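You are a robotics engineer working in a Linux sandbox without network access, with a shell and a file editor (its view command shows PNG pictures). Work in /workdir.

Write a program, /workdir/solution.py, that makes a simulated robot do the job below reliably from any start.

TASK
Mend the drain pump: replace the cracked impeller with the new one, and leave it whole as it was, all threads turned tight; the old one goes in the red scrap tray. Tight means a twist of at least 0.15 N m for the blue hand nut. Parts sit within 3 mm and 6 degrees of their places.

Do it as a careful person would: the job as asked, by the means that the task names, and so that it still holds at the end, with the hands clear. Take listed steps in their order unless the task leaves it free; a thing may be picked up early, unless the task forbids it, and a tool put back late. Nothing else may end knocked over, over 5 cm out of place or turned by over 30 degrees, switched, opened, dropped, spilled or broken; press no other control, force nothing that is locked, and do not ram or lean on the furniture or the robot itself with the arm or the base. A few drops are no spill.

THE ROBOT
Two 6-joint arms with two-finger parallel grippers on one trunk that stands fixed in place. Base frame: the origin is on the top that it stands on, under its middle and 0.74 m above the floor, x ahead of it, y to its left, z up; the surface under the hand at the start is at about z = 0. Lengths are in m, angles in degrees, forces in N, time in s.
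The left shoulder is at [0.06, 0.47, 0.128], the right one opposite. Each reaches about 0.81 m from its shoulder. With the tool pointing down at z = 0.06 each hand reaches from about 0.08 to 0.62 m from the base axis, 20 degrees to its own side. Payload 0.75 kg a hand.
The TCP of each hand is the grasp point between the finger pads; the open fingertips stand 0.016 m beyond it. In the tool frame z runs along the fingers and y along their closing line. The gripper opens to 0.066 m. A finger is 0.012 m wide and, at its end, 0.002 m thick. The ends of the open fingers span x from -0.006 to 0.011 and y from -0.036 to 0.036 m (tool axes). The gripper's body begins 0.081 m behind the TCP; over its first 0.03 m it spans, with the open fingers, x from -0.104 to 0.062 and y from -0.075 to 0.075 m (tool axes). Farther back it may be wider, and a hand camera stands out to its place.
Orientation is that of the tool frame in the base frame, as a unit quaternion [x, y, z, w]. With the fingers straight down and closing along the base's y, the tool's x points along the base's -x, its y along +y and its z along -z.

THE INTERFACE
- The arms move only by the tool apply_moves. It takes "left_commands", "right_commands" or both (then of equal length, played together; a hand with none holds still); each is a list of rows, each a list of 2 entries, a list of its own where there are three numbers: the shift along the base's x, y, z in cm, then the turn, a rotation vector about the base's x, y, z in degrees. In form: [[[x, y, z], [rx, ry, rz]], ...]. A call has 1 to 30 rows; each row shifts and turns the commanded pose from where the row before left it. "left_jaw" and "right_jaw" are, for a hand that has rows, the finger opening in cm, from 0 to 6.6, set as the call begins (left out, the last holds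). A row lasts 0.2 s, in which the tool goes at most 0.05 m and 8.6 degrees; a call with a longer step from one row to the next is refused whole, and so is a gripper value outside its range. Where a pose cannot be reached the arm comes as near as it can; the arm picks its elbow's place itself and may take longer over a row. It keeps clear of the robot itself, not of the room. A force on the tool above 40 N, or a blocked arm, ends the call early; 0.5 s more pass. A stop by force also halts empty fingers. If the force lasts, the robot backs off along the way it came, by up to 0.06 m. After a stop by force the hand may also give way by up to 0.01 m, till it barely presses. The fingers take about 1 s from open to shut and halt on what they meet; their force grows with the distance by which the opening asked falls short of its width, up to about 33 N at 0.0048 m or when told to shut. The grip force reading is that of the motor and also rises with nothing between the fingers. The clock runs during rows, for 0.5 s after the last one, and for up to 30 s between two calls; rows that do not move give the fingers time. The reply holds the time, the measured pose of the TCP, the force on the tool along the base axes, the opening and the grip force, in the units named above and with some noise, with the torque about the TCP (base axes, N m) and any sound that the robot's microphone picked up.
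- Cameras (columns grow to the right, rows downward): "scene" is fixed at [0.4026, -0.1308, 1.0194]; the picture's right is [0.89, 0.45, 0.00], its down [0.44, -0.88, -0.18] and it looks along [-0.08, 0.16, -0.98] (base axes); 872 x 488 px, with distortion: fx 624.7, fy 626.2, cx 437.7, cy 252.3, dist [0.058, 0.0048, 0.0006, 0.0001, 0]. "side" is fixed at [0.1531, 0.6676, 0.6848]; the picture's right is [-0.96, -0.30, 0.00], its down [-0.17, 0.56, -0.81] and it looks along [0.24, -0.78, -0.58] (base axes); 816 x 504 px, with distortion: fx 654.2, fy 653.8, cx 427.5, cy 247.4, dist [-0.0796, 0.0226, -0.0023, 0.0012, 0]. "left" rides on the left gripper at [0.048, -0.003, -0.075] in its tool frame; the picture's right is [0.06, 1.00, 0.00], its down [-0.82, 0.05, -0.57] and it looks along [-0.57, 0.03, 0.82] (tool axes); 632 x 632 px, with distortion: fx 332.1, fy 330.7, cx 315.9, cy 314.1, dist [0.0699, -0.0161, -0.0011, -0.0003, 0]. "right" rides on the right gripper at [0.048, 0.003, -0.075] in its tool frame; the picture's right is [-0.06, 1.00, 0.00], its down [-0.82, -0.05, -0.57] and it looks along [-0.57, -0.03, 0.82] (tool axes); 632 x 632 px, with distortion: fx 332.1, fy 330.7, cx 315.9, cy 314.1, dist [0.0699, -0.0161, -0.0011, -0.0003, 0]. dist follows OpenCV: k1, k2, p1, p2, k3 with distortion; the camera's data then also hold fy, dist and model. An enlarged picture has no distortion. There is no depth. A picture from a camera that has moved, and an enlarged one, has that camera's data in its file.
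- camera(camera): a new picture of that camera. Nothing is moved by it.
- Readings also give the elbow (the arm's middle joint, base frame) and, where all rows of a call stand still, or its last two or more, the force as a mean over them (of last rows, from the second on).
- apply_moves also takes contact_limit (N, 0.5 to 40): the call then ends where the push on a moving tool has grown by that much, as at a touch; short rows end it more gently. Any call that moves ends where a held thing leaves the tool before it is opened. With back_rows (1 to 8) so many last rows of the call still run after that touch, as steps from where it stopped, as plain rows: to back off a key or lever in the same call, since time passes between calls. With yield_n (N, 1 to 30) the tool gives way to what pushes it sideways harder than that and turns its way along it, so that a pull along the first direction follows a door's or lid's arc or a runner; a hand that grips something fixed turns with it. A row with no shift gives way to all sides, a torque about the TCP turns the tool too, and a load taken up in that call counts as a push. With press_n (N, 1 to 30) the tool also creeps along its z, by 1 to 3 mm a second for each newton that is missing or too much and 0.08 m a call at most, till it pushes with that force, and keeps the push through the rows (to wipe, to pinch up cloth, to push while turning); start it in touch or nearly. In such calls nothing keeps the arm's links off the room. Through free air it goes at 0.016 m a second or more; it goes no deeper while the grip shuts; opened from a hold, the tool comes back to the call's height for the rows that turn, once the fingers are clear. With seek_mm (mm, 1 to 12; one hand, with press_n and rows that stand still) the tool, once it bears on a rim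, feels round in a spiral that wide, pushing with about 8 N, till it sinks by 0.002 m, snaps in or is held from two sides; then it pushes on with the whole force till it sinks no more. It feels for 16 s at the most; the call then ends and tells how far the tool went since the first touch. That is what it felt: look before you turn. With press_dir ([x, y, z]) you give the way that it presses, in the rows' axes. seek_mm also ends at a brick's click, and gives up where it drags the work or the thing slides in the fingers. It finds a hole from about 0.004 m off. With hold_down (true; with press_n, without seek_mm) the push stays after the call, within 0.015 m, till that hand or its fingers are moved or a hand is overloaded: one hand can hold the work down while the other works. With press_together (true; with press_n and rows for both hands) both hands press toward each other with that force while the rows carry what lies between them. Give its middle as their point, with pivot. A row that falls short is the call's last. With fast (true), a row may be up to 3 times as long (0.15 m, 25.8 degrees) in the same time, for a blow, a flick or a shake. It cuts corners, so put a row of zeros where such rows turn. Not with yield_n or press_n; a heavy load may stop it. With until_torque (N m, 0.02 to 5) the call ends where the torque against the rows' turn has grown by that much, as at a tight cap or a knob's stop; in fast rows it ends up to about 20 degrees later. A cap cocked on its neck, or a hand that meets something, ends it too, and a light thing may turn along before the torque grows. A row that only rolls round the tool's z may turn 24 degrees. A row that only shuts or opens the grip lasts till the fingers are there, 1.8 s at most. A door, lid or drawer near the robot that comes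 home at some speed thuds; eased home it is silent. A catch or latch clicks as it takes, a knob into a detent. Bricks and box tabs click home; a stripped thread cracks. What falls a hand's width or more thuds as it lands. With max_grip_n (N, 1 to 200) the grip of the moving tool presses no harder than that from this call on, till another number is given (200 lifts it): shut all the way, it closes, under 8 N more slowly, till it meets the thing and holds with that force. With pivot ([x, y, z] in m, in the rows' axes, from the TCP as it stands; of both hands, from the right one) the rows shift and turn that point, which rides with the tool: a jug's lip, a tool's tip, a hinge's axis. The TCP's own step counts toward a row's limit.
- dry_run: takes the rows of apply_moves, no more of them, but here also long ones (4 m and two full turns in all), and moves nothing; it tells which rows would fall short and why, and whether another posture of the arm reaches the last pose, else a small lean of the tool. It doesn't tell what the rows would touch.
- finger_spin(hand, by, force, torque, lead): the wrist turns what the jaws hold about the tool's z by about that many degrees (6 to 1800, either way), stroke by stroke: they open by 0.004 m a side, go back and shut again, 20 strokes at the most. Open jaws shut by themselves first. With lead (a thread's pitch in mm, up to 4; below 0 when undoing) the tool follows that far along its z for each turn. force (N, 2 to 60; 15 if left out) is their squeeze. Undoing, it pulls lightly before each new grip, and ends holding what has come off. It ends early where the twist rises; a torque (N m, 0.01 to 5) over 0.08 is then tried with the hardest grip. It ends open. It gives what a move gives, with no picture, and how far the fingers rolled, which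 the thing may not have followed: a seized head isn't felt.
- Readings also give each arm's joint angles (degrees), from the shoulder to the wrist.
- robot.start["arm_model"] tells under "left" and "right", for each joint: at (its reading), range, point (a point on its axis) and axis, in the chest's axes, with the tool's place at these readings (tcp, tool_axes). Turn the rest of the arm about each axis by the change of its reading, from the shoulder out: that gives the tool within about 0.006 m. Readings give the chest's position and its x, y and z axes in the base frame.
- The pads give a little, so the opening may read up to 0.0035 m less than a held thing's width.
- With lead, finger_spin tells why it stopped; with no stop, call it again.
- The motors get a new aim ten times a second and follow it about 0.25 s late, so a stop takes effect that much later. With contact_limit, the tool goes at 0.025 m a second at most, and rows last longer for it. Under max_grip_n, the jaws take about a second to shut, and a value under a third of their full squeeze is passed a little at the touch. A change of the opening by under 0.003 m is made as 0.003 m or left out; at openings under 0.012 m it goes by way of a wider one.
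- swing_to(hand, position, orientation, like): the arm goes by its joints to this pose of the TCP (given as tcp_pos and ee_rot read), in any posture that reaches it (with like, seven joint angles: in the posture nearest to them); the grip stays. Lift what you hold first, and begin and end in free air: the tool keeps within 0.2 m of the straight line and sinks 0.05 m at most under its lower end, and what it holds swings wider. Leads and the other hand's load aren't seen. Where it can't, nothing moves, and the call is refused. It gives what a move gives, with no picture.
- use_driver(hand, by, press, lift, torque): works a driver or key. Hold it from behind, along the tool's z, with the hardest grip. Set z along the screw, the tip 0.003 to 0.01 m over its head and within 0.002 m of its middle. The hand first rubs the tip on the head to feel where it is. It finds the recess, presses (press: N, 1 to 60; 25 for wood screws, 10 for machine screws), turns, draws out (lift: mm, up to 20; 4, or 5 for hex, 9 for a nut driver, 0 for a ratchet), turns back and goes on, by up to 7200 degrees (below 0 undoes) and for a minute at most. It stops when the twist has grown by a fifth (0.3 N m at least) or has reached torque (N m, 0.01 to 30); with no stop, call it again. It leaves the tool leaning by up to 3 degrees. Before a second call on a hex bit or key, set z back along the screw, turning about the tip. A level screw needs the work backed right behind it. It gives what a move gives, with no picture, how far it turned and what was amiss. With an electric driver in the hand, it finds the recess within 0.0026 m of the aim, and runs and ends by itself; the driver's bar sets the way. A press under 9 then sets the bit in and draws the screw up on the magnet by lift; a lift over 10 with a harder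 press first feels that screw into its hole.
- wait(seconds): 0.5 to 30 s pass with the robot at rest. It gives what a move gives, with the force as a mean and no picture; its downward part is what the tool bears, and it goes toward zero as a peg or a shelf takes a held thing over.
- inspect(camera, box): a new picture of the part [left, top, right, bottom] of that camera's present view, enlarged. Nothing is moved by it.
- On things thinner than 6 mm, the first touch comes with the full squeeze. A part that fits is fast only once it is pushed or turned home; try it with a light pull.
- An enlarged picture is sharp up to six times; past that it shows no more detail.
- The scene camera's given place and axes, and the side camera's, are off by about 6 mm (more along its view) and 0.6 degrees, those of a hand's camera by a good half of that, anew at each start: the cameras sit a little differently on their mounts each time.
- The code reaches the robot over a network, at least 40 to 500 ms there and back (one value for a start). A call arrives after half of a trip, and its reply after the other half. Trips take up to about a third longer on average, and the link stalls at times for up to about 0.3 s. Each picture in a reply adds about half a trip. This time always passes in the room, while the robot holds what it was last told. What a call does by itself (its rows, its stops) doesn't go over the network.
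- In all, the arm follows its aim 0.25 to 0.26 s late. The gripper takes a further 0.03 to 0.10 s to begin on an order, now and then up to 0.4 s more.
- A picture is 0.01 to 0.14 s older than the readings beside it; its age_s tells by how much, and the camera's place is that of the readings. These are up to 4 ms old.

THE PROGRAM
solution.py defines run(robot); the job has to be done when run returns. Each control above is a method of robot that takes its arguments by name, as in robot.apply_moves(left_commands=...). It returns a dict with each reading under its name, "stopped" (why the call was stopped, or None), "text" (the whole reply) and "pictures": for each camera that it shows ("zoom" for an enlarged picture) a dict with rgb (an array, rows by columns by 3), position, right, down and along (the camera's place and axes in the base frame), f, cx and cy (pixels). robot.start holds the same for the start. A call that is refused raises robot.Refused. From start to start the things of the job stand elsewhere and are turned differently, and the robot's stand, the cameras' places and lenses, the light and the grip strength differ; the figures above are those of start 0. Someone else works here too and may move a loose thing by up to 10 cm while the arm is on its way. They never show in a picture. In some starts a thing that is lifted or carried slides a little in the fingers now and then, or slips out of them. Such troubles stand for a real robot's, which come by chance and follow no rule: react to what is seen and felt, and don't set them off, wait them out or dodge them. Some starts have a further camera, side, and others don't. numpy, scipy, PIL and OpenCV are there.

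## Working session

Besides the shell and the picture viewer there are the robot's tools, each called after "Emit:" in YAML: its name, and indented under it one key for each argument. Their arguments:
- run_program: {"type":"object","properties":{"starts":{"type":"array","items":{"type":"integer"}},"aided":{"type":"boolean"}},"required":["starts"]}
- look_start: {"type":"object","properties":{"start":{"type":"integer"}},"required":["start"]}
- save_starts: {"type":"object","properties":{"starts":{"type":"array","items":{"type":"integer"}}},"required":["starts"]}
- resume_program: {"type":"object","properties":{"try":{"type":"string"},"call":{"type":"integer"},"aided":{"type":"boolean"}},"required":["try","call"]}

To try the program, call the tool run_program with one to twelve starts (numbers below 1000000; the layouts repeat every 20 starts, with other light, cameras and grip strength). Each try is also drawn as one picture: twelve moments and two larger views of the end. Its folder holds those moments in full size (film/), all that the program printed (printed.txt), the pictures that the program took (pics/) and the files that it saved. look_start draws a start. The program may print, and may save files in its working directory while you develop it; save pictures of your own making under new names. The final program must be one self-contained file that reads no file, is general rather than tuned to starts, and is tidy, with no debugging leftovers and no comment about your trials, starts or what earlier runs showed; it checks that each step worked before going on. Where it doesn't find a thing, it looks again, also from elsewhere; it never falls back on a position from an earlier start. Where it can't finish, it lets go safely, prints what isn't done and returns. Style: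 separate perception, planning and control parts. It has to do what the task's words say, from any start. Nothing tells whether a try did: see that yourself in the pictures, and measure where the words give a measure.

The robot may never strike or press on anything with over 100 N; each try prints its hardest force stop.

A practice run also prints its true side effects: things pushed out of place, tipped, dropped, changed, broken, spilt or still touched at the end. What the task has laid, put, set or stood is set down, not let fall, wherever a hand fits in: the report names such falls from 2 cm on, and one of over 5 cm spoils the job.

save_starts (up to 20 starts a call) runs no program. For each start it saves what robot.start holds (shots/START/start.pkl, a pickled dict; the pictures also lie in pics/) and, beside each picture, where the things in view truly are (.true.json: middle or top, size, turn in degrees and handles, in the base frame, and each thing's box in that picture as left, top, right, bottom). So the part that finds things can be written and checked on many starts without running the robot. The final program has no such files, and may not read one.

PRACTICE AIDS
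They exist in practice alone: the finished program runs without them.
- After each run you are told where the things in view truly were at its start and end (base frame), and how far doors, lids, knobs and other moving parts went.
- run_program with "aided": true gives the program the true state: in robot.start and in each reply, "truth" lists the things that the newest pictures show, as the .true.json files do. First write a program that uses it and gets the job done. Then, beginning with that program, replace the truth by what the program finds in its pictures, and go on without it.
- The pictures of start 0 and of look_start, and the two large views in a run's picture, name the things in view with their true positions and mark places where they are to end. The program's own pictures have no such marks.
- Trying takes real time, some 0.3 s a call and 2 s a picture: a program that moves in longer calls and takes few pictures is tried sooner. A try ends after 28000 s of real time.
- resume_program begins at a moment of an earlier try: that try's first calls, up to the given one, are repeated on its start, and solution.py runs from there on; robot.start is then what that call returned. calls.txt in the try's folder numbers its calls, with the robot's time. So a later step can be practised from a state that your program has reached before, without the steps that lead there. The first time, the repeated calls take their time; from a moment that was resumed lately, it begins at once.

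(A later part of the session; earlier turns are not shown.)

```bash
cd /workdir && cat src/60_job.py
```

```text
# ======================================================================================
# Control: looking at the bench
# ======================================================================================

class Surveyor:
    """Keeps what is known of the bench, and of the hands' true poses, up to date."""

    def __init__(self, link, bench, hands):
        self.link, self.bench, self.hands = link, bench, hands
        self.scene_error = np.eye(4)

    def stand_clear(self, but=None):
        for hand in self.hands:
            if hand is not but or hand.adrift:
                hand.rest(self.bench)

    def look_at_scene(self):
        self.stand_clear()
        view = self.link.look("scene")
        view.camera = self.scene_error @ view.camera
        return view

    def overviews(self):
        """Wide views of the bench: from the fixed cameras, then from the hands' cameras at several places."""
        yield self.look_at_scene()
        if "side" in self.link.start["pictures"]:
            yield self.link.look("side")
        for hand, side in zip(self.hands, SIDES):
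            for x, y, angle in ((170, 170, 0), (300, 230, -90), (300, 150, 170)):
                tool = shift(x, side * y, 300) @ turn(z=side * angle) @ DOWN
                if self.bench.clearance(transform(tool, OPEN_GRIPPER)) > 25:
                    self.stand_clear(but=hand)
                    hand.travel(self.bench, tool)
                    yield hand.look(WIDE_VIEW)

    def find(self, name, finder):
        for view in self.overviews():
            found = finder(view)
            if found is not None:
                return found
        raise Setback(f"the {name} is nowhere to be seen")

    def look_from_near(self, hand, place, height):
        tool = lookout(self.bench, hand.arm, place, height)
        if tool is None:
            raise Setback(f"the {hand.side} hand can't get near enough to look")
        self.stand_clear(but=hand)
        hand.travel(self.bench, tool)
        return hand.look(WIDE_VIEW)

    def nearest_hand(self, place):
        return min(self.hands, key=lambda hand: hand.arm.stretch(place @ DOWN))

    def calibrate(self, hand):
        """Finds out how the camera sits on the hand, against whichever part of the table shows the fingers best."""
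        for aside in (0, 100, 200):
            hand.travel(self.bench, shift(y=-aside * np.sign(hand.arm.shoulder[1])) @ hand.resting_pose)
            eye = calibrate_eye(hand.look(WIDE_VIEW), hand.opening)
            if eye is not None:
                hand.eye, hand.resting = eye, aside == 0
                return
        raise Setback(f"the {hand.side} fingers don't show clearly")

    def survey(self):
        """Finds the pump and all else. From then on, the true frame is that of the hand nearest to the pump."""
        bench, self.scene_error = self.bench, np.eye(4)
        for hand in self.hands:
            self.calibrate(hand)
        bench.leaflet = find_leaflet(self.look_at_scene())
        from_afar = self.find("pump", find_pump)
        bench.place_pump(from_afar)
        hand = self.nearest_hand(from_afar)
        view = self.look_from_near(hand, from_afar, 195)
        match = right_way_round(view, match_pump(view, CLOSED_PUMP, from_afar))
        if match.quality < FAIR:
            raise Setback("the pump doesn't show clearly")
        upright = turn(z=heading(match.pose) + wrap(heading(from_afar) - heading(match.pose), 180))
        tool = upright @ inverse(match.pose) @ view.tool
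        bench.place_pump(shift(*(view.tool - tool)[:2, 3]) @ upright)
        hand.correct(view, shift(*bench.pump[:2, 3]) @ tool)
        self.scene_error = shift(*(bench.pump - from_afar)[:2, 3])
        self.take_stock()
        self.search_for(bench.new_impeller)

    def take_stock(self):
        """Looks where the tray stands and where the table is bare, since loose things may have been moved."""
        bench, view = self.bench, self.look_at_scene()
        bench.bare = bare_table([view, *[hand.look(WIDE_VIEW) for hand in self.hands]])
        bench.tray, bench.leaflet = find_tray(view), find_leaflet(view) or bench.leaflet
        if bench.tray is None:
            bench.tray = self.find("scrap tray", find_tray)

    def align(self, hand):
        """Corrects the hand's pose by a look at the pump from a safe height."""
        self.correct_by_pump(hand, self.look_from_near(hand, self.bench.pump, 195))

    def correct_by_pump(self, hand, view, screens=(), but=None):
        match = match_pump(view.behind(*screens), self.bench.pump_bodies(but), self.bench.pump)
        if match.quality < FAIR or match.samples < FEW_SAMPLES:
            raise Setback("the pump doesn't show clearly")
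        hand.correct(view, self.bench.pump @ inverse(match.pose) @ view.tool)
        return view

    def take_bearings(self, hand):
        """Corrects the hand's pose, and that of what it holds, by a look at the pump from close by."""
        view = hand.look()
        if hand.load and not self.check_load(hand, view):
            raise Setback(f"the {hand.load.name} doesn't show clearly in the fingers")
        self.correct_by_pump(hand, view, [(hand.load.shape, view.tool @ hand.held)] if hand.load else [])

    def check_load(self, hand, view):
        """Sees how the held part lies in the fingers, and tells whether it showed."""
        part = hand.load
        if not hand.grips(part):
            raise Setback(f"the {part.name} isn't in the hand")
        match = match_held(view.behind(*self.bench.bodies()), part, hand.held)
        if match.quality > 0.45:
            hand.held = part.nearest(match.pose, hand.held)
        return match.quality > 0.45

    def spot(self, hand, part, reach):
        """Finds a loose part near where it is expected in the hand's view."""
        match = match_part(hand.look().behind(*self.bench.bodies(but=part)), part, reach)
        if not part.take_pose(match):
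            part.lose()
            raise Setback(f"the {part.name} isn't where it was")

    def check_seated(self, hand, part, rise=0.0):
        """Makes sure that a part sits in the pump, no higher than by `rise` over its seat."""
        view = self.correct_by_pump(hand, hand.look(), [(part.shape, part.pose)], but=part)
        match = match_fitted(view.behind(*self.bench.bodies(but=part)), part, self.bench.pump)
        if match.quality < 0.45:
            part.lose()
            raise Setback(f"the {part.name} isn't in the pump")
        part.pose = part.nearest(match.pose, part.pose)
        part.seated = part.pose[2, 3] - part.seat[2, 3] < rise + 3 and tilt(part.pose) < 4
        if not part.seated:
            raise Setback(f"the {part.name} doesn't sit on its place")

    def search_for(self, part):
        """Looks for patches of a part's colour and at each of them from near, and looks into the pump."""
        for count, overview in enumerate(self.overviews()):
            places = stray_places(overview, self.bench, part)[:3]
            if any(self.finds_at(part, place) for place in places) or (count == 0 and self.finds_on_pump(part)):
                return
        raise Setback(f"the {part.name} is nowhere to be seen")

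    def finds_at(self, part, place):
        hand = self.nearest_hand(place)
        if hand.arm.stretch(place @ DOWN) > hand.arm.reach + 150 or lookout(self.bench, hand.arm, place, 110) is None:
            return False
        if not hand.aligned:
            self.align(hand)
        view = self.look_from_near(hand, place, 110).behind(*self.bench.bodies(but=part))
        places = [near for near in stray_places(view, self.bench, part) if apart(near, place) < 60]
        return part.take_pose(match_stray(view, part, places[:2] or [place]))

    def finds_on_pump(self, part):
        pump, hand = self.bench.pump, self.nearest_hand(self.bench.pump)
        view = self.correct_by_pump(hand, self.look_from_near(hand, pump, part.mouth + part.grip_height + 40))
        view = view.behind(*self.bench.bodies(but=part))
        places = [shift(z=100) @ place for place in patches(view, part.colour, part.radius, 100 + part.middle[2])]
        places = [place for place in places if apart(place, pump) < 90][:3]
        if not part.take_pose(best_supported(match_fallen_back(view, part, pump), match_stray(view, part, places))):
            return False
        part.fitted = apart(part.pose, pump @ part.seat) < 2.5 and tilt(part.pose) < 5
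        return True


# ======================================================================================
# Control: the job
# ======================================================================================

STROKE_RISE = 0.9  # how far a nut travels in one full stroke of the wrist
TIGHT = 0.30       # N m as read: the 0.15 N m asked for, the wrist's friction and a margin


class Job:
    def __init__(self, robot):
        link = Link(robot)
        self.hands = [Hand(link, "left"), Hand(link, "right")]
        self.bench = Bench([hand.arm.shoulder for hand in self.hands])
        self.eyes = Surveyor(link, self.bench, self.hands)

    # ---- picking up

    def plan(self, part, goals):
        if part.pose is None:
            self.eyes.search_for(part)
        plan = plan_transfer(self.bench, self.hands, part, goals)
        if plan is None:
            part.lose()
            raise Setback(f"no hand can take the {part.name} to its place")
        self.eyes.stand_clear(but=plan.hand)
        if not plan.hand.aligned:
            self.eyes.align(plan.hand)
        return plan

    def sight(self, hand, part, reach):
        if part.fitted:
            self.eyes.take_bearings(hand)
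        else:
            self.eyes.spot(hand, part, reach)

    def reach_for(self, part, goals):
        """Brings the open fingers round a part, in a way that lets them take it to one of the goals."""
        for _ in range(3):
            plan = self.plan(part, goals)
            hand, expected = plan.hand, part.pose
            hand.travel(self.bench, shift(z=max(25, headroom(part, expected))) @ expected @ plan.hold)
            hand.set_jaws(part.opening)
            self.sight(hand, part, reach=60)
            move, rotation = step_between(expected, part.pose)
            if np.linalg.norm(move[:2]) < 12 and np.linalg.norm(rotation) < 10:
                break
        hand.settle(shift(z=20) @ part.pose @ plan.hold, aside=1.5)
        hand.move(part.pose @ plan.hold)
        self.sight(hand, part, reach=24)
        hand.settle(part.pose @ plan.hold, aside=0.8)
        return plan

    def pick_up(self, part, plan):
        hand = plan.hand
        if part.thread and part.fitted:
            self.unscrew(hand, part)
        else:
            hand.grip(part)
        held = centred(part.nearest(inverse(hand.pose) @ part.pose, inverse(plan.hold)))
        lifted, step = shift(z=headroom(part, part.pose)) @ part.pose, 7 if part.pose[2, 3] > 60 else 50
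        part.lose()
        if hand.creep(placed(hand.pose, (lifted @ inverse(held))[:3, 3]), step, force=30, lag=15):
            raise Setback(f"the {part.name} doesn't come away")
        hand.load, hand.held = part, held
        self.eyes.check_load(hand, hand.look())

    def fetch(self, part, goals):
        """Picks a part up so that it can be taken to a goal, and returns the hand that holds it and that goal."""
        for _ in range(4):
            plan = self.reach_for(part, goals)
            self.pick_up(part, plan)
            if not plan.is_stopover:
                return plan.hand, plan.goal
            self.set_down(plan.hand, plan.goal)
        raise Setback(f"the {part.name} can't be laid so that a hand can take it to its place")

    # ---- putting down

    def set_down(self, hand, goal):
        """Lowers the held part until the table bears it, and lets go."""
        part = hand.load
        hand.travel(self.bench, shift(z=45) @ goal @ inverse(hand.held))
        self.eyes.check_load(hand, hand.look())
        tool = goal @ inverse(hand.held)
        if hand.creep(shift(z=10) @ tool, step=9, force=10, lag=14):
            raise Setback(f"something is in the way of the {part.name}")
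        if not hand.creep(shift(z=-25) @ tool, step=3, force=8):
            raise Setback(f"the {part.name} doesn't meet the table")
        hand.let_go()
        part.pose = levelled(part.pose) if tilt(goal) < 5 else None
        hand.lift(45)
        if part.pose is None:
            self.eyes.search_for(part)
        else:
            self.eyes.spot(hand, part, reach=24)

    def hover(self, hand, above):
        """Brings the held part exactly to a pose over the pump."""
        for _ in range(4):
            self.eyes.take_bearings(hand)
            move, rotation = step_between(hand.pose @ hand.held, above)
            if np.linalg.norm(move[:2]) < 0.6 and abs(move[2]) < 2 and np.linalg.norm(rotation[:2]) < 1.5:
                return
            hand.settle(above @ inverse(hand.held), aside=0.4)

    def feel_in(self, hand, goal):
        """Lowers the held part, sliding it toward its place where it bears on a rim. Tells whether it went in."""
        tool = goal @ inverse(hand.held)
        for _ in range(4):
            hand.creep(shift(z=-10) @ tool, step=3.5, force=14, lag=7)
            self.eyes.take_bearings(hand)
            miss = step_between(hand.pose @ hand.held, goal)[0]
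            if -miss[2] < (5 if hand.load.thread else 2.4):
                return True
            hand.relax()
            tool = shift(*(hand.pose - tool)[:2, 3] + miss[:2] + unit(miss[:2])) @ tool
            hand.move(shift(z=hand.pose[2, 3] - tool[2, 3] - 1) @ tool, learning=0)
        return False

    def insert(self, hand, goal):
        """Slides the held part onto its place in the pump."""
        part = hand.load
        above = shift(z=part.mouth + 3 - goal[2, 3]) @ goal
        hand.travel(self.bench, shift(z=12) @ above @ inverse(hand.held))
        for _ in range(5):
            self.hover(hand, above)
            if self.feel_in(hand, goal):
                return
            hand.relax()
            hand.move(above @ inverse(hand.held))
        raise Setback(f"the {part.name} doesn't go onto its place")

    # ---- the nuts

    def wind_back(self, hand, nut, twist):
        """Opens the fingers, turns the hand to the start of a stroke and takes hold of the nut again."""
        hand.relax(opening=nut.opening)
        if hand.adrift:
            raise Setback(f"the {hand.side} hand has to take a new hold of the nut")
        hand.roll(twist - hand.twist)
        if hand.settle(nut.pose @ hold_on(nut, heading(hand.pose @ DOWN) - heading(nut.pose), 0), aside=1.0) > 3.5:
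            raise Setback(f"the {hand.side} hand doesn't come to rest at the nut")
        hand.grip(nut)

    def follow_thread(self, nut, rise):
        seat = self.bench.pump @ nut.seat
        nut.pose = shift(z=np.clip(nut.pose[2, 3] + rise - seat[2, 3], 0, nut.thread)) @ seat

    def unscrew(self, hand, nut):
        """Turns a nut stroke by stroke, until it follows a light pull."""
        for _ in range(14):
            self.wind_back(hand, nut, -ROLL_LIMIT)
            hand.roll(ROLL_LIMIT - hand.twist, rise=STROKE_RISE)
            self.follow_thread(nut, STROKE_RISE)
            before = hand.pose[2, 3]
            hand.lift(5, learning=0)
            if hand.pose[2, 3] - before > 2 and hand.reading("contact_force")[2] > -10:
                self.follow_thread(nut, nut.thread)
                nut.pose = shift(z=hand.pose[2, 3] - before) @ nut.pose
                return
            hand.relax()
        raise Setback("a nut doesn't come off")

    def screw_on(self, hand, nut):
        """Turns a nut stroke by stroke, and in small steps at the end, until the wrist reads a tight twist."""
        for _ in range(14):
            self.follow_thread(nut, -STROKE_RISE)
            self.wind_back(hand, nut, ROLL_LIMIT)
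            hand.lift(-2, learning=0)
            hand.roll(-ROLL_LIMIT - hand.twist, rise=-STROKE_RISE, rate=8, until_torque=0.12)
            for _ in range(24):
                if hand.twist < 5 - ROLL_LIMIT:
                    break
                hand.roll(-3)
                if hand.reading("wrist_torque")[2] >= TIGHT:
                    hand.relax()
                    return
            hand.relax()
        nut.seated = False
        raise Setback("a nut doesn't come tight")

    # ---- the steps; each may be called again after a setback

    def take_off(self, part):
        self.eyes.take_stock()
        if part.pose is None:
            self.eyes.search_for(part)
        if part.pose[2, 3] > 60:
            spots = {hand.arm: free_spots(self.bench, [hand.arm], part, heading(part.pose)) for hand in self.hands}
            self.set_down(*self.fetch(part, lambda arm, hold: spots[arm]))

    def scrap(self, part):
        self.eyes.take_stock()
        if part.pose is None:
            self.eyes.search_for(part)
        if not self.bench.in_tray(part):
            floor = self.bench.tray @ shift(z=TRAY_FLOOR)
            self.set_down(*self.fetch(part, lambda arm, hold: [floor @ way for way in WAYS]))
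            self.eyes.take_stock()
        if not self.bench.in_tray(part):
            part.lose()
            raise Setback(f"the {part.name} isn't in the tray")

    def put_on(self, part):
        if part.seated:
            return
        seat = self.bench.pump @ shift(z=part.thread) @ part.seat
        goals = [seat @ turn(z=angle) for angle in range(0, 360, part.period or 15)]
        hand, goal = self.fetch(part, lambda arm, hold: goals)
        self.insert(hand, goal)
        hand.let_go()
        part.fitted = True
        hand.lift(20)
        self.eyes.check_seated(hand, part, rise=part.thread)

    def fasten(self, nut):
        self.put_on(nut)
        self.follow_thread(nut, 0)
        plan = self.reach_for(nut, lambda arm, hold: [nut.pose])
        hand = plan.hand
        self.screw_on(hand, nut)
        hand.set_jaws(nut.opening)
        hand.lift(25)
        hand.travel(self.bench, shift(z=25) @ nut.pose @ plan.hold)
        self.eyes.check_seated(hand, nut)

    def steps(self):
        bench = self.bench
        return [("find the pump and the parts", self.eyes.survey, ()),
                *[(f"take the {part.name} off", self.take_off, (part,))
                  for part in (*bench.nuts, bench.cover, bench.sieve)],
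                ("put the cracked impeller in the tray", self.scrap, (bench.old_impeller,)),
                *[(f"fit the {part.name}", self.put_on, (part,))
                  for part in (bench.new_impeller, bench.sieve, bench.cover)],
                *[("screw the hand nut on", self.fasten, (nut,)) for nut in bench.nuts],
                ("take the hands away", self.eyes.stand_clear, ())]

    # ---- setbacks

    def free_hands(self):
        """Lifts the hands away from the work, and sets down what they still hold."""
        for hand in self.hands:
            hand.aligned = False
            if not hand.resting:
                hand.relax()
                if not (hand.load and hand.grips(hand.load)):
                    hand.load = None
                    hand.set_jaws(max(hand.opening, 43))
                hand.lift(30)
        self.eyes.stand_clear()
        for hand in self.hands:
            if hand.load:
                self.eyes.take_stock()
                place = place_to_leave(self.bench, hand)
                if place is None:
                    raise Setback(f"there is no room to set the {hand.load.name} down")
                self.set_down(hand, place)

    def attempt(self, step, *arguments):
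        """Carries a step out, anew after each setback. Tells whether it worked."""
        for setbacks in range(8):
            try:
                if setbacks:
                    self.free_hands()
                step(*arguments)
                return True
            except Setback as setback:
                print(f"Setback: {setback}.")
        return False


def run(robot):
    job = Job(robot)
    steps = job.steps()
    for done, (_, step, arguments) in enumerate(steps):
        if not job.attempt(step, *arguments):
            job.attempt(job.free_hands)
            job.attempt(job.eyes.stand_clear)
            print("Not done: " + "; ".join(name for name, _, _ in steps[done:]) + ".")
            return
    print("The pump is mended.")
```

```bash
cd /workdir && cat src/30_perception.py src/32_finding.py
```

```text
# ======================================================================================
# Perception: fitting shapes to the edges in a picture
# ======================================================================================

BEIGE = (0.09, -0.22, 5.0)  # the table's usual tints


class View:
    """An undistorted picture, with the pose of its camera and the bodies (`screens`) known to stand in it."""

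    def __init__(self, picture):
        self.rgb = np.asarray(picture["rgb"], np.float32)
        self.size = np.array(self.rgb.shape[1::-1])
        self.focal = np.array([picture["f"], picture.get("fy", picture["f"])], float)
        self.centre = np.array([picture["cx"], picture["cy"]]) - 0.5
        self.camera = from_axes([picture["right"], picture["down"], picture["along"]],
                                1000 * np.array(picture["position"]))
        self.tones = cv2.GaussianBlur(24 * np.sqrt(self.rgb + 8), (0, 0), 0.8)
        self.screens, self.gate = [], np.ones(self.rgb.shape[:2], np.float32)

    @cached_property
    def tints(self):
        """How much redder, bluer and lighter than the table each pixel is, as logarithms."""
        logs = np.log(cv2.GaussianBlur(self.rgb, (0, 0), 1) + 4)
        tints = np.dstack([logs[..., 0] - logs[..., 1], logs[..., 2] - logs[..., 1], logs.mean(2)])
        table = tints[(np.abs(tints - BEIGE) < (0.22, 0.2, 1.2)).all(2) & (tints[..., 1] < tints[..., 0] - 0.15)]
        return np.moveaxis(tints - np.median(np.vstack([table[::7], BEIGE]), 0), 2, 0)

    def mask(self, colour):
        return colour(*self.tints).astype(np.float32)

    def only(self, colour):
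        """The same view, in which only those edges count that touch this colour."""
        view = copy(self)
        view.gate = cv2.dilate(self.mask(colour), np.ones((7, 7)))
        view.tints = self.tints
        return view

    def behind(self, *bodies):
        """The same view, with further bodies standing in it."""
        view = copy(self)
        view.screens = [*self.screens, *bodies]
        return view

    def pixels(self, points):
        local = transform(inverse(self.camera), points)
        return local[:, :2] / np.maximum(local[:, 2:], 0.1) * self.focal + self.centre

    def project(self, edges):
        """Where edge samples lie in the picture, and the normals across them."""
        pixels = self.pixels(edges[:, :3])
        along = unit(self.pixels(edges[:, :3] + 0.1 * edges[:, 3:]) - pixels)
        return pixels, np.c_[-along[:, 1], along[:, 0]]

    def contains(self, pixels, border=3):
        return ((pixels > border) & (pixels < self.size - 1 - border)).all(-1)

    def nearest_edges(self, pixels, normals, reach):
        """For each pixel the offset along its normal to the likeliest edge, and that edge's weight."""
        offsets = np.arange(-reach - 2, reach + 2.1, 0.5)
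        profiles = 0
        for aside in (-1.5, 1.5, 0):
            middles = pixels + aside * np.c_[normals[:, 1], -normals[:, 0]]
            spots = (middles[:, None] + offsets[:, None] * normals[:, None]).astype(np.float32)
            profiles += cv2.remap(self.tones, spots, None, cv2.INTER_CUBIC, borderMode=cv2.BORDER_REPLICATE) / 3
        slopes = np.linalg.norm(profiles[:, 2:] - profiles[:, :-2], axis=2)
        before, here, after, offsets = slopes[:, :-2], slopes[:, 1:-1], slopes[:, 2:], offsets[2:-2]
        allowed = cv2.remap(self.gate, spots, None, cv2.INTER_NEAREST)[:, 2:-2]
        peaks = allowed * (here > before) * (here >= after) * (here > 3)
        scores = peaks * np.sqrt(np.minimum(here, 40)) * np.exp(-0.5 * (offsets / (0.6 * reach)) ** 2)
        best = np.arange(len(pixels)), scores.argmax(1)
        refinement = 0.25 * (before - after)[best] / np.minimum((before - 2 * here + after)[best], -1e-6)
        found = scores[best] > 0
        return found * (offsets[best[1]] + refinement), found * np.minimum(here[best] / 15, 1)

    def edge_directions(self):
        """At half size: the doubled angle of each pixel's gradient, as a vector that fades where it is faint."""
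        small = cv2.resize(self.tones, None, fx=0.5, fy=0.5, interpolation=cv2.INTER_AREA)
        small = cv2.GaussianBlur(small, (0, 0), 1.2)
        across, down = cv2.Sobel(small, -1, 1, 0) / 8, cv2.Sobel(small, -1, 0, 1) / 8
        xx, xy, yy = (across * across).sum(2), (across * down).sum(2), (down * down).sum(2)
        return np.stack([xx - yy, 2 * xy]) / (xx + yy + 30) * cv2.resize(self.gate, xx.shape[::-1])


@dataclass
class Match:
    """A fitted pose, with the share of the shape's visible edge samples that lie on edges of the picture."""
    pose: np.ndarray
    quality: float
    samples: int

    @property
    def support(self):
        """How much of the picture speaks for the match; this compares matches that show different edges."""
        return (self.quality - 0.45) * self.samples


NO_MATCH = Match(np.eye(4), 0.0, 0)
CLOSE = (8, 5, 3, 2, 2)  # how many pixels aside a fit looks in each of its rounds, when the guess is a good one


def best(*matches):
    return max(matches, key=lambda match: match.quality)


def best_supported(*matches):
    return max(matches, key=lambda match: match.support)


def visible_edges(view, bodies, pose):
    """The edge samples of `bodies` (shapes and their poses within `pose`) that nothing hides."""
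    eye = view.camera[:3, 3]
    edges = np.vstack([moved_edges(place, shape.outline(transform(inverse(pose @ place), eye)))
                       for shape, place in bodies])
    points = transform(pose, edges[:, :3])
    seen = ((points - eye) @ view.camera[:3, 2] > 20) & view.contains(view.pixels(points))
    screens = [(shape, pose @ place, -0.1) for shape, place in bodies] + [(*body, 0.6) for body in view.screens]
    for shape, place, growth in screens:
        into_shape = inverse(place)
        seen[seen] = ~shape.hides(transform(into_shape, eye), transform(into_shape, points[seen]), growth)
    return edges[seen]


def fit(view, bodies, guess, spread, reaches=(12, 8, 5, 3, 2, 2)):
    """Slides the bodies' edges onto those in the picture.

    `spread` tells how far the guess may be off: three shifts and three turns, along the base's axes.
    """
    pose, stiffness = guess, np.diag(1 / np.square(spread, dtype=float))
    for reach in reaches:
        edges = visible_edges(view, bodies, pose)
        if len(edges) < 20:
            return Match(guess, 0.0, 0)
        pixels, normals = view.project(moved_edges(pose, edges))
        offsets, weights = view.nearest_edges(pixels, normals, reach)
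        targets = pixels + offsets[:, None] * normals
        for _ in range(4):
            points = transform(pose, edges[:, :3])
            pixels, depths = view.pixels(points), transform(inverse(view.camera), points)[:, 2:]
            misses = ((targets - pixels) * normals).sum(1)
            by_shift = np.c_[normals * view.focal, ((view.centre - pixels) * normals).sum(1)] / depths
            by_shift = by_shift @ view.camera[:3, :3].T
            slopes = np.c_[by_shift, np.radians(np.cross(points - pose[:3, 3], by_shift))]
            trust = weights / (1 + (misses / (0.2 * reach)) ** 2) ** 2
            step = np.linalg.solve(slopes.T @ (trust[:, None] * slopes) + stiffness,
                                   slopes.T @ (trust * misses) - stiffness @ np.hstack(step_between(guess, pose)))
            pose = stepped(pose, step[:3], step[3:])
    return Match(pose, float(np.mean(weights * (np.abs(misses) < 1.2))), len(edges))


def polish(view, bodies, match, spread):
    """Fits anew from poses round a match while that improves it, since a fit may catch on neighbouring edges."""
    ray = unit(match.pose[:3, 3] - view.camera[:3, 3])
    nudges = [(ray * depth, np.zeros(3)) for depth in (-5, -2.5, 2.5, 5)]
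    nudges += [(np.zeros(3), axis * angle) for axis, limit in zip(np.eye(3), spread[3:])
               for angle in (-6, -2.5, 2.5, 6) if abs(angle) <= 1.5 * limit]
    for _ in range(4):
        if not 0.2 < match.quality < 0.88:
            break
        better = best(*[fit(view, bodies, stepped(match.pose, *nudge), spread, CLOSE) for nudge in nudges])
        if better.quality < match.quality + 0.015:
            break
        match = better
    return match


def search(view, bodies, guesses, spread, reach=30, keep=3):
    """Fits from guesses that may lie up to `reach` pixels aside, and returns the best match."""
    span = reach // 2
    directions = np.pad(view.edge_directions(), ((0, 0), (span, span), (span, span)))
    windows = np.lib.stride_tricks.sliding_window_view(directions, (2 * span + 1, 2 * span + 1), (1, 2))
    starts = []
    for guess in guesses:
        edges = moved_edges(guess, visible_edges(view, bodies, guess))
        edges = edges[::1 + len(edges) // 300]
        if len(edges) < 20:
            continue
        pixels, normals = view.project(edges)
        columns, rows = np.round(pixels / 2).astype(int).T
        doubled = np.array([normals[:, 0] ** 2 - normals[:, 1] ** 2, 2 * normals.prod(1)], np.float32)
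        scores = np.einsum("an,anij->ij", doubled, windows[:, rows, columns]) / len(edges)
        aside = 2 * (np.array(np.unravel_index(scores.argmax(), scores.shape))[::-1] - span)
        depth = transform(inverse(view.camera), edges[:, :3])[:, 2].mean()
        starts.append((scores.max(), shift(*view.camera[:3, :2] @ (aside / view.focal * depth)) @ guess))
    starts.sort(key=lambda start: -start[0])
    matches = [fit(view, bodies, start, spread) for _, start in starts[:keep]]
    return polish(view, bodies, best(Match(guesses[0], 0.0, 0), *matches), spread)


def alone(shape):
    return [(shape, np.eye(4))]
# ======================================================================================
# Perception: finding things by their colour
# ======================================================================================

GRID_STEP = 2.0
GRID = np.moveaxis(np.mgrid[-60:760:GRID_STEP, -600:600:GRID_STEP, 0:1][..., 0], 0, -1)  # points on the table


def is_anything(red, blue, light):
    return light > -np.inf


def is_table(red, blue, light):
    return (np.abs(blue - red) < 0.15) & (np.abs(red) < 0.1) & (light > -0.7)


def is_blue(red, blue, light):
    return (blue - red > 0.5) & (blue > 0.25) & (light > -1.3)


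def is_green(red, blue, light):
    return (red < -0.25) & (blue < 0.15) & (light > -1.5)


def is_red(red, blue, light):
    return (red > 0.25) & (blue > 0) & (light > -1.8)


def is_brown(red, blue, light):
    return (red > 0.07) & (blue < 0.03) & (light > -2)


def is_grey(red, blue, light):
    return (blue - red > 0.15) & (blue - red < 0.5) & (light > -0.5)


def is_white(red, blue, light):
    return (blue - red > 0.12) & (blue - red < 0.5) & (light > -0.05)


def from_above(view, colour, height=0.0):
    """Where a colour shows on a level plane, as a map on the GRID."""
    pixels = view.pixels((GRID + (0, 0, height)).reshape(-1, 3)).reshape(*GRID.shape[:2], 2)
    return cv2.remap(view.mask(colour), pixels.astype(np.float32), None, cv2.INTER_LINEAR)


def bare_table(views):
    """Where the table is bare; each place is judged by the first of the views that takes it in."""
    bare = np.zeros(GRID.shape[:2], np.float32)
    for view in reversed(views):
        bare = np.where(from_above(view, is_anything) > 0.99, from_above(view, is_table), bare)
    return bare


def mean_within(plan, radius, inner=0.0):
    """The mean of a map over a disc, or over a ring, round each of its cells."""
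    offsets = GRID_STEP * np.arange(-int(radius / GRID_STEP), int(radius / GRID_STEP) + 1)
    distances = np.hypot(*np.meshgrid(offsets, offsets))
    kernel = ((distances <= radius) & (distances >= inner)).astype(np.float32)
    return cv2.filter2D(plan, -1, kernel / kernel.sum(), borderType=cv2.BORDER_CONSTANT)


def patches(view, colour, radius, height, count=6):
    """The places of round patches of a colour on a level plane, the clearest first."""
    plan = from_above(view, colour, height)
    scores, places = mean_within(plan, radius) - mean_within(plan, radius + 14, radius + 4), []
    while len(places) < count and scores.max() > 0.25:
        place = GRID[np.unravel_index(scores.argmax(), scores.shape)]
        places.append(shift(*place))
        scores[np.linalg.norm(GRID - place, axis=2) < 1.5 * radius] = 0
    return places


def find_pump(view):
    """The closed pump's pose, from a grey patch as large as its cover, or None."""
    for place in patches(view, is_grey, 38, 108, count=4):
        guesses = [place @ turn(z=angle) for angle in range(0, 360, 10)]
        match = search(view, CLOSED_PUMP, guesses, (10, 10, 3, 0.3, 0.3, 6), reach=12, keep=5)
        if match.quality > 0.66:
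            return levelled(match.pose)
    return None


def find_tray(view):
    """The tray's pose, from the largest red patch, or None."""
    plan = (from_above(view, is_red, 28) > 0.5).astype(np.uint8)
    outlines = cv2.findContours(plan, cv2.RETR_EXTERNAL, cv2.CHAIN_APPROX_SIMPLE)[0]
    outline = max(outlines, key=cv2.contourArea, default=None)
    if outline is None or cv2.contourArea(outline) * GRID_STEP ** 2 < 8000:
        return None
    (column, row), (width, height), angle = cv2.minAreaRect(outline)
    return shift(*GRID[round(row), round(column)]) @ turn(z=90 * (width > height) - angle)


def find_leaflet(view):
    """The leaflet as a body, from the nearest long line at which the table gives way to paper, or None."""
    paper, table = from_above(view, is_white) > 0.5, from_above(view, is_table) > 0.5
    front = paper & ~np.roll(paper, 2, 0) & np.roll(table, 6, 0) & (GRID[..., 0] > 300)
    lines = cv2.HoughLinesP(front.astype(np.uint8), 1, np.pi / 360, 60, minLineLength=100, maxLineGap=30)
    if lines is None:
        return None
    ends = [GRID[[line[1], line[3]], [line[0], line[2]]] for line in lines.reshape(-1, 4)]
    start, end = min(ends, key=lambda pair: pair[:, 0].mean() - 0.3 * np.ptp(pair[:, 1]))
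    angle = wrap(np.degrees(np.arctan2(*(end - start)[1::-1])) + 90, 180)
    return easel(np.linalg.norm(end - start) + 50), shift(*(start + end) / 2) @ turn(z=angle)
```

```bash
cd /workdir && cat src/34_parts.py; cat dev/build.py dev/harness.py dev/e_drop.py dev/t54.py
```

```text
# ======================================================================================
# Perception: the parts, and what is known of the bench
# ======================================================================================

CLEAR, FAIR = 0.75, 0.55  # qualities of a match: one that needs no second search, and one that is still believed
FEW_SAMPLES = 60          # a match for the pump with fewer edge samples isn't believed


@dataclass(eq=False)
class Part:
    name: str
    shape: Shape
    colour: Callable
    radius: float        # of the patch that it makes, seen from above
    grip_height: float   # of the TCP over its underside
    grip_width: float
    seat: np.ndarray     # its place in the pump's frame
    mouth: float         # the height in the pump at which it begins to slide onto its place
    period: float        # the turn after which it looks the same; 0 if it is round
    tilts: tuple         # at which it can lie on the table
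    rights: float        # the tilt from which it surely settles upright
    thread: float = 0.0  # how far over its seat its thread takes hold
    fitted: bool = True  # whether it is in the pump
    seated: bool = True  # whether it sits there as it should
    pose: np.ndarray = None

    @property
    def opening(self):
        return self.grip_width + 16

    @property
    def middle(self):
        return np.array([0, 0, self.shape.corners[:, 2].max() / 2])

    def spun(self, pose, spacing):
        """The pose, turned about the part's axis in all the ways that look different."""
        return [pose @ turn(z=angle) for angle in np.arange(0, max(self.period, 1), spacing)]

    def nearest(self, pose, other):
        """Of all poses that look the same as this one, the nearest to the other."""
        spin = heading(inverse(other) @ pose)
        return pose @ turn(z=(wrap(spin, self.period) if self.period else 0) - spin)

    def on_table(self, rotation):
        """The pose in which the part, turned so, touches the table with its middle over the origin."""
        pose = rotation @ shift(*-self.middle)
        return shift(z=-transform(pose, self.shape.corners)[:, 2].min()) @ pose

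    def lying(self, place, angle):
        """The poses in which the part can lie at a place, tilted by an angle."""
        poses = [self.on_table(pose) for pose in self.spun(turn(y=angle), 15 if angle == 0 else 30)]
        return [place @ turn(z=way) @ pose for pose in poses for way in range(0, 360, 20 if angle % 180 else 360)]

    def take_pose(self, match):
        """Takes its pose from a match, if that can be believed."""
        if match.quality < FAIR or match.samples < 40:
            return False
        pose = levelled(match.pose) if tilt(match.pose) < 6 else match.pose
        self.pose = pose if self.pose is None else self.nearest(pose, self.pose)
        return True

    def lose(self):
        self.pose, self.fitted, self.seated = None, False, False


class Bench:
    """Where the pump, its parts and the other things stand."""

    def __init__(self, shoulders):
        self.fixtures = [TRUNK, *[(PEDESTAL, shift(*shoulder[:2])) for shoulder in shoulders]]
        self.nuts = [Part("hand nut", NUT, is_blue, 13.5, 23.5, 27, seat, 118.3, 0, (0, 90, 180), 0, thread=7)
                     for seat in NUT_SEATS]
        self.cover = Part("cover", COVER, is_grey, 38, 55, 27, COVER_SEAT, 118.3, 180, (0,), 0)
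        self.sieve = Part("sieve", SIEVE, is_green, 35, 26, 33, SIEVE_SEAT, 94, 0, (0, 127, 180), 45)
        self.old_impeller = Part("cracked impeller", IMPELLER, is_brown, 26, 27, 15, IMPELLER_SEAT, 98.3, 60,
                                 (0, 135), 45)
        self.new_impeller = replace(self.old_impeller, name="new impeller", colour=is_white, fitted=False, seated=False)
        self.parts = [*self.nuts, self.cover, self.sieve, self.old_impeller, self.new_impeller]
        self.pump = self.tray = self.leaflet = self.bare = None

    def place_pump(self, pose):
        self.pump = pose
        for part in self.parts:
            if part.fitted:
                part.pose = pose @ part.seat

    def pump_bodies(self, but=None):
        """The pump with the parts that are in it, in its own frame."""
        return alone(PUMP) + [(part.shape, inverse(self.pump) @ part.pose)
                              for part in self.parts if part.fitted and part is not but]

    def bodies(self, but=None):
        bodies = [*self.fixtures, self.leaflet, (PUMP, self.pump), (TRAY, self.tray)]
        bodies += [(part.shape, part.pose) for part in self.parts if part is not but]
        return [body for body in bodies if body is not None and body[1] is not None]

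    def in_tray(self, part):
        return (np.abs(transform(inverse(self.tray) @ part.pose, part.middle)) < (55, 45, 25)).all()

    def clearance(self, points, but=None):
        """The least distance from the points to the table or to anything on it."""
        return min(points[:, 2].min(), *[shape.distance(transform(inverse(pose), points))
                                         for shape, pose in self.bodies(but)])


def calibrate_eye(view, opening):
    """The camera's true pose on the tool, from where the fingers show; None if they don't show clearly."""
    guesses = [shift(*view.camera[:3, 2] * depth) @ view.tool for depth in (-8, -4, 0, 4, 8)]
    background = view.only(lambda red, blue, light: light > -1)
    background.screens = []
    match = search(background, alone(finger_edges(opening)), guesses, (5, 5, 5, 0.6, 0.6, 0.6), reach=40, keep=5)
    return inverse(match.pose) @ view.camera if match.quality > 0.93 else None


def match_pump(view, bodies, pump):
    """The pump's match in a hand's view: near where it is expected, or else wherever the arm's errors allow."""
    spread, wide_spread = (6, 6, 6, 2, 2, 3), (12, 12, 10, 3, 3, 4)
    match = best(fit(view, bodies, pump, spread, CLOSE), search(view, bodies, [pump], spread, reach=24))
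    for leans, enough in (((-3, 0, 3), CLEAR), (range(-9, 10, 3), 0.7)):
        if match.quality < enough:
            guesses = [shift(z=rise) @ about(view.tool[:3, 3], turn(x, y, z)) @ pump
                       for rise, x, y, z in product((-5, 5), leans, leans, range(-8, 9, 4))]
            wide = search(view, bodies, guesses, wide_spread, reach=110, keep=4 * len(leans))
            match = best_supported(match, wide, fit(view, bodies, wide.pose, wide_spread))
    return match


def right_way_round(view, match):
    """Of a match for the closed pump and its half turn, the one that more of the picture speaks for."""
    other = fit(view, CLOSED_PUMP, match.pose @ turn(z=180), (6, 6, 6, 2, 2, 3), reaches=(3, 2, 2))
    return best_supported(match, other)


def match_part(view, part, reach):
    """The match for a loose part near its pose, in any heading."""
    bodies, spread = alone(part.shape), (10, 10, 4, 1, 1, 6)
    guesses = [shift(z=rise) @ part.pose for rise in (0, -4, 4)]
    match = search(view, bodies, guesses, spread, reach)
    if match.quality > CLEAR:
        return match
    guesses = [shift(z=rise) @ pose for pose in part.spun(part.pose, 7.5) for rise in (-8, -3, 3, 8)]
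    return best(match, search(view, bodies, guesses, spread, reach, keep=6))


def in_colour(view, part, match):
    """The match, or a void one if the picture doesn't have the part's colour there, be it in shade."""
    pixels = view.pixels(transform(match.pose, visible_edges(view, alone(part.shape), match.pose)[:, :3]))
    if len(pixels) < 20:
        return NO_MATCH
    columns, rows = np.round(0.85 * pixels + 0.15 * pixels.mean(0)).astype(int).T
    coloured = view.mask(lambda red, blue, light: part.colour(red, blue, light + 0.5))
    return match if coloured[rows, columns].mean() > 0.25 else NO_MATCH


def match_stray(view, part, places):
    """The match for a part that lies in any way near one of the places."""
    bodies, spread = alone(part.shape), (10, 10, 6, 3, 3, 10)
    matches = [search(view, bodies, part.lying(shift(z=rise) @ place, angle), spread, reach=40)
               for place, angle, rise in product(places, part.tilts, (-5, 5))]
    return best_supported(NO_MATCH, *[in_colour(view, part, match) for match in matches])


def match_fallen_back(view, part, pump):
    """The match for a part that has come to rest at or over its place in the pump, perhaps askew."""
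    seat, leans = pump @ part.seat, [(0, 0), (12, 0), (-12, 0), (0, 12), (0, -12)]
    guesses = [shift(z=rise) @ pose @ turn(*lean) for pose in part.spun(seat, 15)
               for rise, lean in product(np.arange(0, part.mouth - seat[2, 3] + 6, 6), leans)]
    return in_colour(view, part, search(view, alone(part.shape), guesses, (8, 8, 6, 8, 8, 8), reach=50, keep=10))


def match_fitted(view, part, pump):
    """The match for a part in the pump: on its seat, unless the picture clearly shows it stuck on its way down."""
    bodies, seat = alone(part.shape), placed(levelled(part.pose), (pump @ part.seat)[:3, 3])
    seated = search(view, bodies, [seat], (1, 1, 0.3, 0.5, 0.5, 3), reach=4)
    stuck = search(view, bodies, [shift(z=rise) @ part.pose for rise in (0, 3, 6, -3)], (1, 1, 4, 2, 2, 3), 6, keep=4)
    return in_colour(view, part, stuck if stuck.quality > seated.quality + 0.1 else seated)


def match_held(view, part, held):
    """The match, in the tool's frame, for a part that may have slid or swivelled between the fingers."""
    into_tool, view = inverse(view.tool), copy(view)
    view.camera, view.screens = into_tool @ view.camera, [(shape, into_tool @ pose) for shape, pose in view.screens]

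    def among(depths, swivels, reach):
        guesses = [shift(z=depth) @ about((0, 0, 8), turn(y=swivel)) @ centred(held)
                   for depth, swivel in product(depths, swivels)]
        return search(view, alone(part.shape), guesses, (3, 0.6, 3, 0.8, 3, 4), reach, keep=5)

    match = among((0, -2, 2), (0, -5, 5), reach=24)
    return match if match.quality > 0.65 else best(match, among(range(-8, 17, 3), range(-30, 31, 6), reach=40))


def centred(held):
    """A pose in the tool's frame as the flat fingers force it: the part's axis midway between them."""
    axis = held[:3, 2]
    return placed(turn(*np.degrees(np.cross(axis, unit(axis * (1, 0, 1))))) @ held, held[:3, 3] * (1, 0, 1))


def stray_places(view, bench, part):
    """Patches of a part's colour that no other thing on the bench accounts for."""
    eye, places = view.camera[:3, 3], patches(view, part.colour, part.radius, part.middle[2])
    others = [(shape, inverse(pose)) for shape, pose in bench.bodies(but=part)]
    return [place for place in places if not any(
        shape.hides(transform(into_shape, eye), transform(into_shape @ place, part.middle[None]), 4)[0]
        for shape, into_shape in others)]
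"""build.py final | build.py dev [run step] [until=N] [exp=file]"""
import sys,glob
src='\n\n'.join(open(f).read() for f in sorted(glob.glob('/workdir/src/*.py')))
if sys.argv[1]=='dev':
    kw=dict(a.split('=') for a in sys.argv[2:] if '=' in a); pos=[a for a in sys.argv[2:] if '=' not in a]
    src+=f"\n\nRESUME={(pos[0],int(pos[1])) if pos else None}\nUNTIL={kw.get('until',99)}\n"+open('/workdir/dev/harness.py').read()
    if 'exp' in kw: src+=open(kw['exp']).read()
    if pos: print([l for l in open(f'/workdir/runs/{pos[0]}/log.txt') if f'=== step {pos[1]}\n' in l])
open('/workdir/solution.py','w').write(src); compile(src,'s','exec')
# ---------------- development harness (appended to the program by dev/build.py) ----------------
import pickle as _pk, io as _io, os as _os, time as _time, traceback as _tb, functools as _ft
np.set_printoptions(linewidth=220,suppress=True,precision=1)
class _Bot:
    def __init__(s,r): s.r=r; s.start=r.start; s.Refused=r.Refused; s.n=0; s.t=r.start.get('time',0); s.truth=None; s.last=r.start
    def __getattr__(s,k):
        f=getattr(s.r,k)
        def g(**a):
            s.n+=1; r=f(**a); s.t=r.get('time',s.t); s.truth=r.get('truth',s.truth); s.last=r
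            if r.get('stopped'): _p('STOP',r['stopped'])
            if 'sound' in r['text'].lower() or 'heard' in r['text'].lower(): _p('SOUND',[l for l in r['text'].splitlines() if 'sound' in l.lower() or 'heard' in l.lower()])
            return r
        return g
_B=None; _depth=[0]; _views=[0]
_log=open('log.txt','w',buffering=1); _print=print
def _p(*a): _print(f'{_B.n:4d} {_B.t:6.1f}'+'  '*_depth[0],*a,file=_log)
def print(*a,**k):
    _p('!!',*a); _print(_B.n,*[str(x)[:600 if 'File' in str(x) else 130] for x in a],**k)
    if 'Setback' in str(a[:1]) and _B.start.get('truth'): _truth()
def _sh(T): return 'None' if T is None else f'{np.round(T[:3,3],1)} r{np.round(turn_of(T),1)}'
def _hs(T): return f'{np.round(T[:3,3],1)} lean{np.round(np.degrees(T[:2,2]),1)} yaw{heading(T@DOWN):.0f}'
class _P(_pk.Pickler):
    def persistent_id(s,o):
        if o is _B: return '_B'
        if isinstance(o,(type,Shape)) or callable(o):
            for k,v in globals().items():
                if v is o and not k.startswith('_'): return k
class _U(_pk.Unpickler):
    def persistent_load(s,k): return globals()[k]
def _dump(o,f):
    with open(f,'wb') as h: _P(h).dump(o)
def _wrap(owner,name,before=None,after=None,indent=False):
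    f=getattr(owner,name) if owner else globals()[name]
    @_ft.wraps(f)
    def g(*a,**k):
        if before: before(*a,**k)
        _depth[0]+=indent
        try: r=f(*a,**k)
        finally: _depth[0]-=indent
        if after: after(r,*a,**k)
        return r
    if owner: setattr(owner,name,g)
    else: globals()[name]=g
def _searched(m,view,bodies,guesses,spread,reach=30,keep=3):
    names={id(v):k for k,v in globals().items() if isinstance(v,Shape)}
    d=step_between(guesses[0],m.pose); _p(f'search#{_views[0]}',names.get(id(bodies[0][0]),'?'),len(bodies),f'q={m.quality:.2f} n={m.samples} d',d[0],d[1],'at',m.pose[:3,3])
    _dump(dict(rgb=view.rgb.astype(np.uint8),focal=view.focal,centre=view.centre,camera=view.camera,tool=getattr(view,'tool',None),screens=view.screens,bodies=bodies,guesses=guesses,spread=spread,reach=reach,keep=keep,match=m),f's{_views[0]:03d}.pkl'); _views[0]+=1
_wrap(None,'search',after=_searched)
_wrap(None,'plan_transfer',after=lambda p,b,h,part,*a:_p('plan',p and (p.hand.side,_hs(part.pose@p.hold),'->',_hs(p.goal@p.hold),p.is_stopover)))
_wrap(Hand,'correct',after=lambda r,h,*a:_p('corr',h.offset,turn_of(h.lean_error),round(turn_of(h.roll_error)[2],1),'at',_hs(h.pose),'held '+_sh(DOWN@h.held) if h.load else ''))
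_wrap(Hand,'travel',after=lambda r,h,b,t,**k:_p('travel',h.side,_hs(t),'miss',step_between(t,h.pose)[0],'bias',h.bias))
_wrap(Hand,'settle',after=lambda r,h,t,**k:_p('settle miss',*step_between(t,h.pose)))
def _moved(r,h,t,**k):
    if k.get('learning')==0: _p('  step miss',step_between(t,h.pose)[0],'z',round(h.pose[2,3],1),'F',h.reading('contact_force'))
_wrap(Hand,'move',after=_moved)
_wrap(Hand,'roll',after=lambda r,h,a,**k:_p('roll',round(a),_hs(h.pose),'F',h.reading('contact_force'),'T',h.reading('wrist_torque').tolist(),'w',round(h.opening,1)))
for _c,_n,_f in [(c,n,f) for c in (Job,Surveyor) for n,f in vars(c).items()]+[(Hand,'let_go',Hand.let_go)]:
    if callable(_f) and not _n.startswith('_') and _n not in('steps','attempt','wind_back','plan','take_bearings','check_load','spot','sight','follow_thread','stand_clear','overviews','nearest_hand','correct_by_pump','look_at_scene','find'):
        _wrap(_c,_n,before=lambda j,*a,_n=_n,**k:_p('>',_n,*[x.name if isinstance(x,Part) else f'{x.side} w={x.opening:.1f}' for x in a if isinstance(x,(Part,Hand))]),indent=True)
def _truth(only=''):
    r=_B.inspect(camera='scene',box=[0,0,800,480])
    _p('TRUTH',[(t['name'][-8:],[round(1e3*x) for x in t['centre']],t['yaw'],t['tilt']) for t in r.get('truth',[]) if 'centre' in t and only in t['name'] and 'leaf' not in t['name']])
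_run=run
def run(robot):
    global _B
    _B=_Bot(robot)
    if RESUME:
        job,_B.n=_U(open(f'/workdir/runs/{RESUME[0]}/job{RESUME[1]}.pkl','rb')).load(); first=RESUME[1]
        before=[h.read_pose for h in job.hands]; job.eyes.link.reply=_B.wait(seconds=0.5)
        for h,was in zip(job.hands,before):
            if np.abs(h.read_pose-was)[:3,3].max()>(8 if h.resting else 3): return print('RESUME DIVERGED',h.side,_sh(was),_sh(h.read_pose))
    else: job,first=Job(_B),0
    try:
        if 'experiment' in globals(): return experiment(job)
        for i,(_,step,arguments) in enumerate(job.steps()):
            if i<first: continue
            _dump((job,_B.n),f'job{i}.pkl'); _p(f'=== step {i}')
            if i>=UNTIL: break
            if not job.attempt(step,*arguments): print('FAILED at step',i); break
        else: print('DONE')
    except Exception: print(''.join(l for l in _tb.format_exc().splitlines(True) if 'File' in l and ', in g' not in l)[-500:],_tb.format_exc()[-200:])

# fault injection: the fingers let a carried part go at a random moment, at most once a step
_rng=None; _armed=[False]
_follow0=Hand.follow
def _follow(self,path,learning=0.5,**k):
    if self.load and learning==1 and _armed[0]:
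        _armed[0]=False
        cut=int(_rng.integers(1,len(path)+1)); _follow0(self,path[:cut],learning=0)
        _p('DROP',self.load.name,_hs(self.pose))
        more=path[cut:cut+3]
        if more: _follow0(self,more,learning=0,opening=self.load.opening)
        self.set_jaws(self.load.opening)
        raise Setback(f'injected drop of the {self.load.name}')
    return _follow0(self,path,learning,**k)
Hand.follow=_follow
_attempt0=Job.attempt
def _attempt(self,step,*a):
    global _rng
    _rng=_rng or np.random.default_rng(int(abs(np.sum(_B.start['left_joint angles'])*1e3+np.sum(_B.start['pictures']['scene']['position'])*1e6)))
    _armed[0]=_rng.random()<0.4
    return _attempt0(self,step,*a)
Job.attempt=_attempt
import sys,time; sys.path.insert(0,'/workdir/dev')
from lib import *
import lib
from multiprocessing import Pool
def hs(T): return f'{np.round(T[:3,3]).astype(int)} t{tilt(T@DOWN):.0f} y{heading(T@DOWN):.0f}'
_fv=None
def job(run,i):
    global _fv
    j=lib._U(open(f'/workdir/runs/{run}/job{i}.pkl','rb')).load()[0]
    if _fv is None:
        for n in range(8,30):
            v,D=load('027_start40',n)
            if v.rgb.shape[0]==v.rgb.shape[1] and v.focal[0]/v.size[0]>0.6: _fv=v; break
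    B=Bench([h.arm.shoulder for h in j.hands]); j.bench.fixtures=B.fixtures
    for p,q in zip(j.bench.parts,B.parts): p.rights=q.rights
    for h in j.hands:
        if not hasattr(h,'first_view'): h.first_view=_fv; h.adrift=False
    return j
def goals_for(j,part,kind):
    b=j.bench
    if kind=='off':
        spots={h.arm:free_spots(b,[h.arm],part,heading(part.pose)) for h in j.hands}; return lambda arm,hold:spots[arm]
    if kind=='scrap':
        floor=b.tray@shift(z=TRAY_FLOOR); return lambda arm,hold:[floor@w for w in WAYS]
    seat=b.pump@shift(z=part.thread)@part.seat; g=[seat@turn(z=a) for a in range(0,360,part.period or 15)]
    return lambda arm,hold:g
def show(p,part): return None if p is None else f'{p.hand.side[0]} {hs(part.pose@p.hold)}>{hs(p.goal@p.hold)}'+(f' STOP tilt{tilt(p.goal):.0f}' if p.is_stopover else '')
def one(run):
    out=[run]
    for i,(k,kind) in {1:(0,'off'),2:(1,'off'),3:(2,'off'),4:(3,'off'),5:(4,'scrap'),6:(5,'on'),7:(3,'on'),8:(2,'on'),9:(0,'on'),10:(1,'on')}.items():
        try: j=job(run,i)
        except Exception as e: continue
        part=j.bench.parts[k]
        if part.pose is None: continue
        t=time.process_time(); p=plan_transfer(j.bench,j.hands,part,goals_for(j,part,kind))
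        dt=time.process_time()-t
        if i in (3,5,8) or p is None or p.is_stopover or dt>3: out.append(f'  {i} {show(p,part)} {dt:.1f}s')
    return '\n'.join(out)
if __name__=='__main__':
    runs=sorted(os.path.basename(r) for r in glob.glob('/workdir/runs/027_*'))+['026_start23','026_start31','026_start35','026_start39']
    with Pool(8) as P:
        for o in P.map(one,runs): print(o)
```

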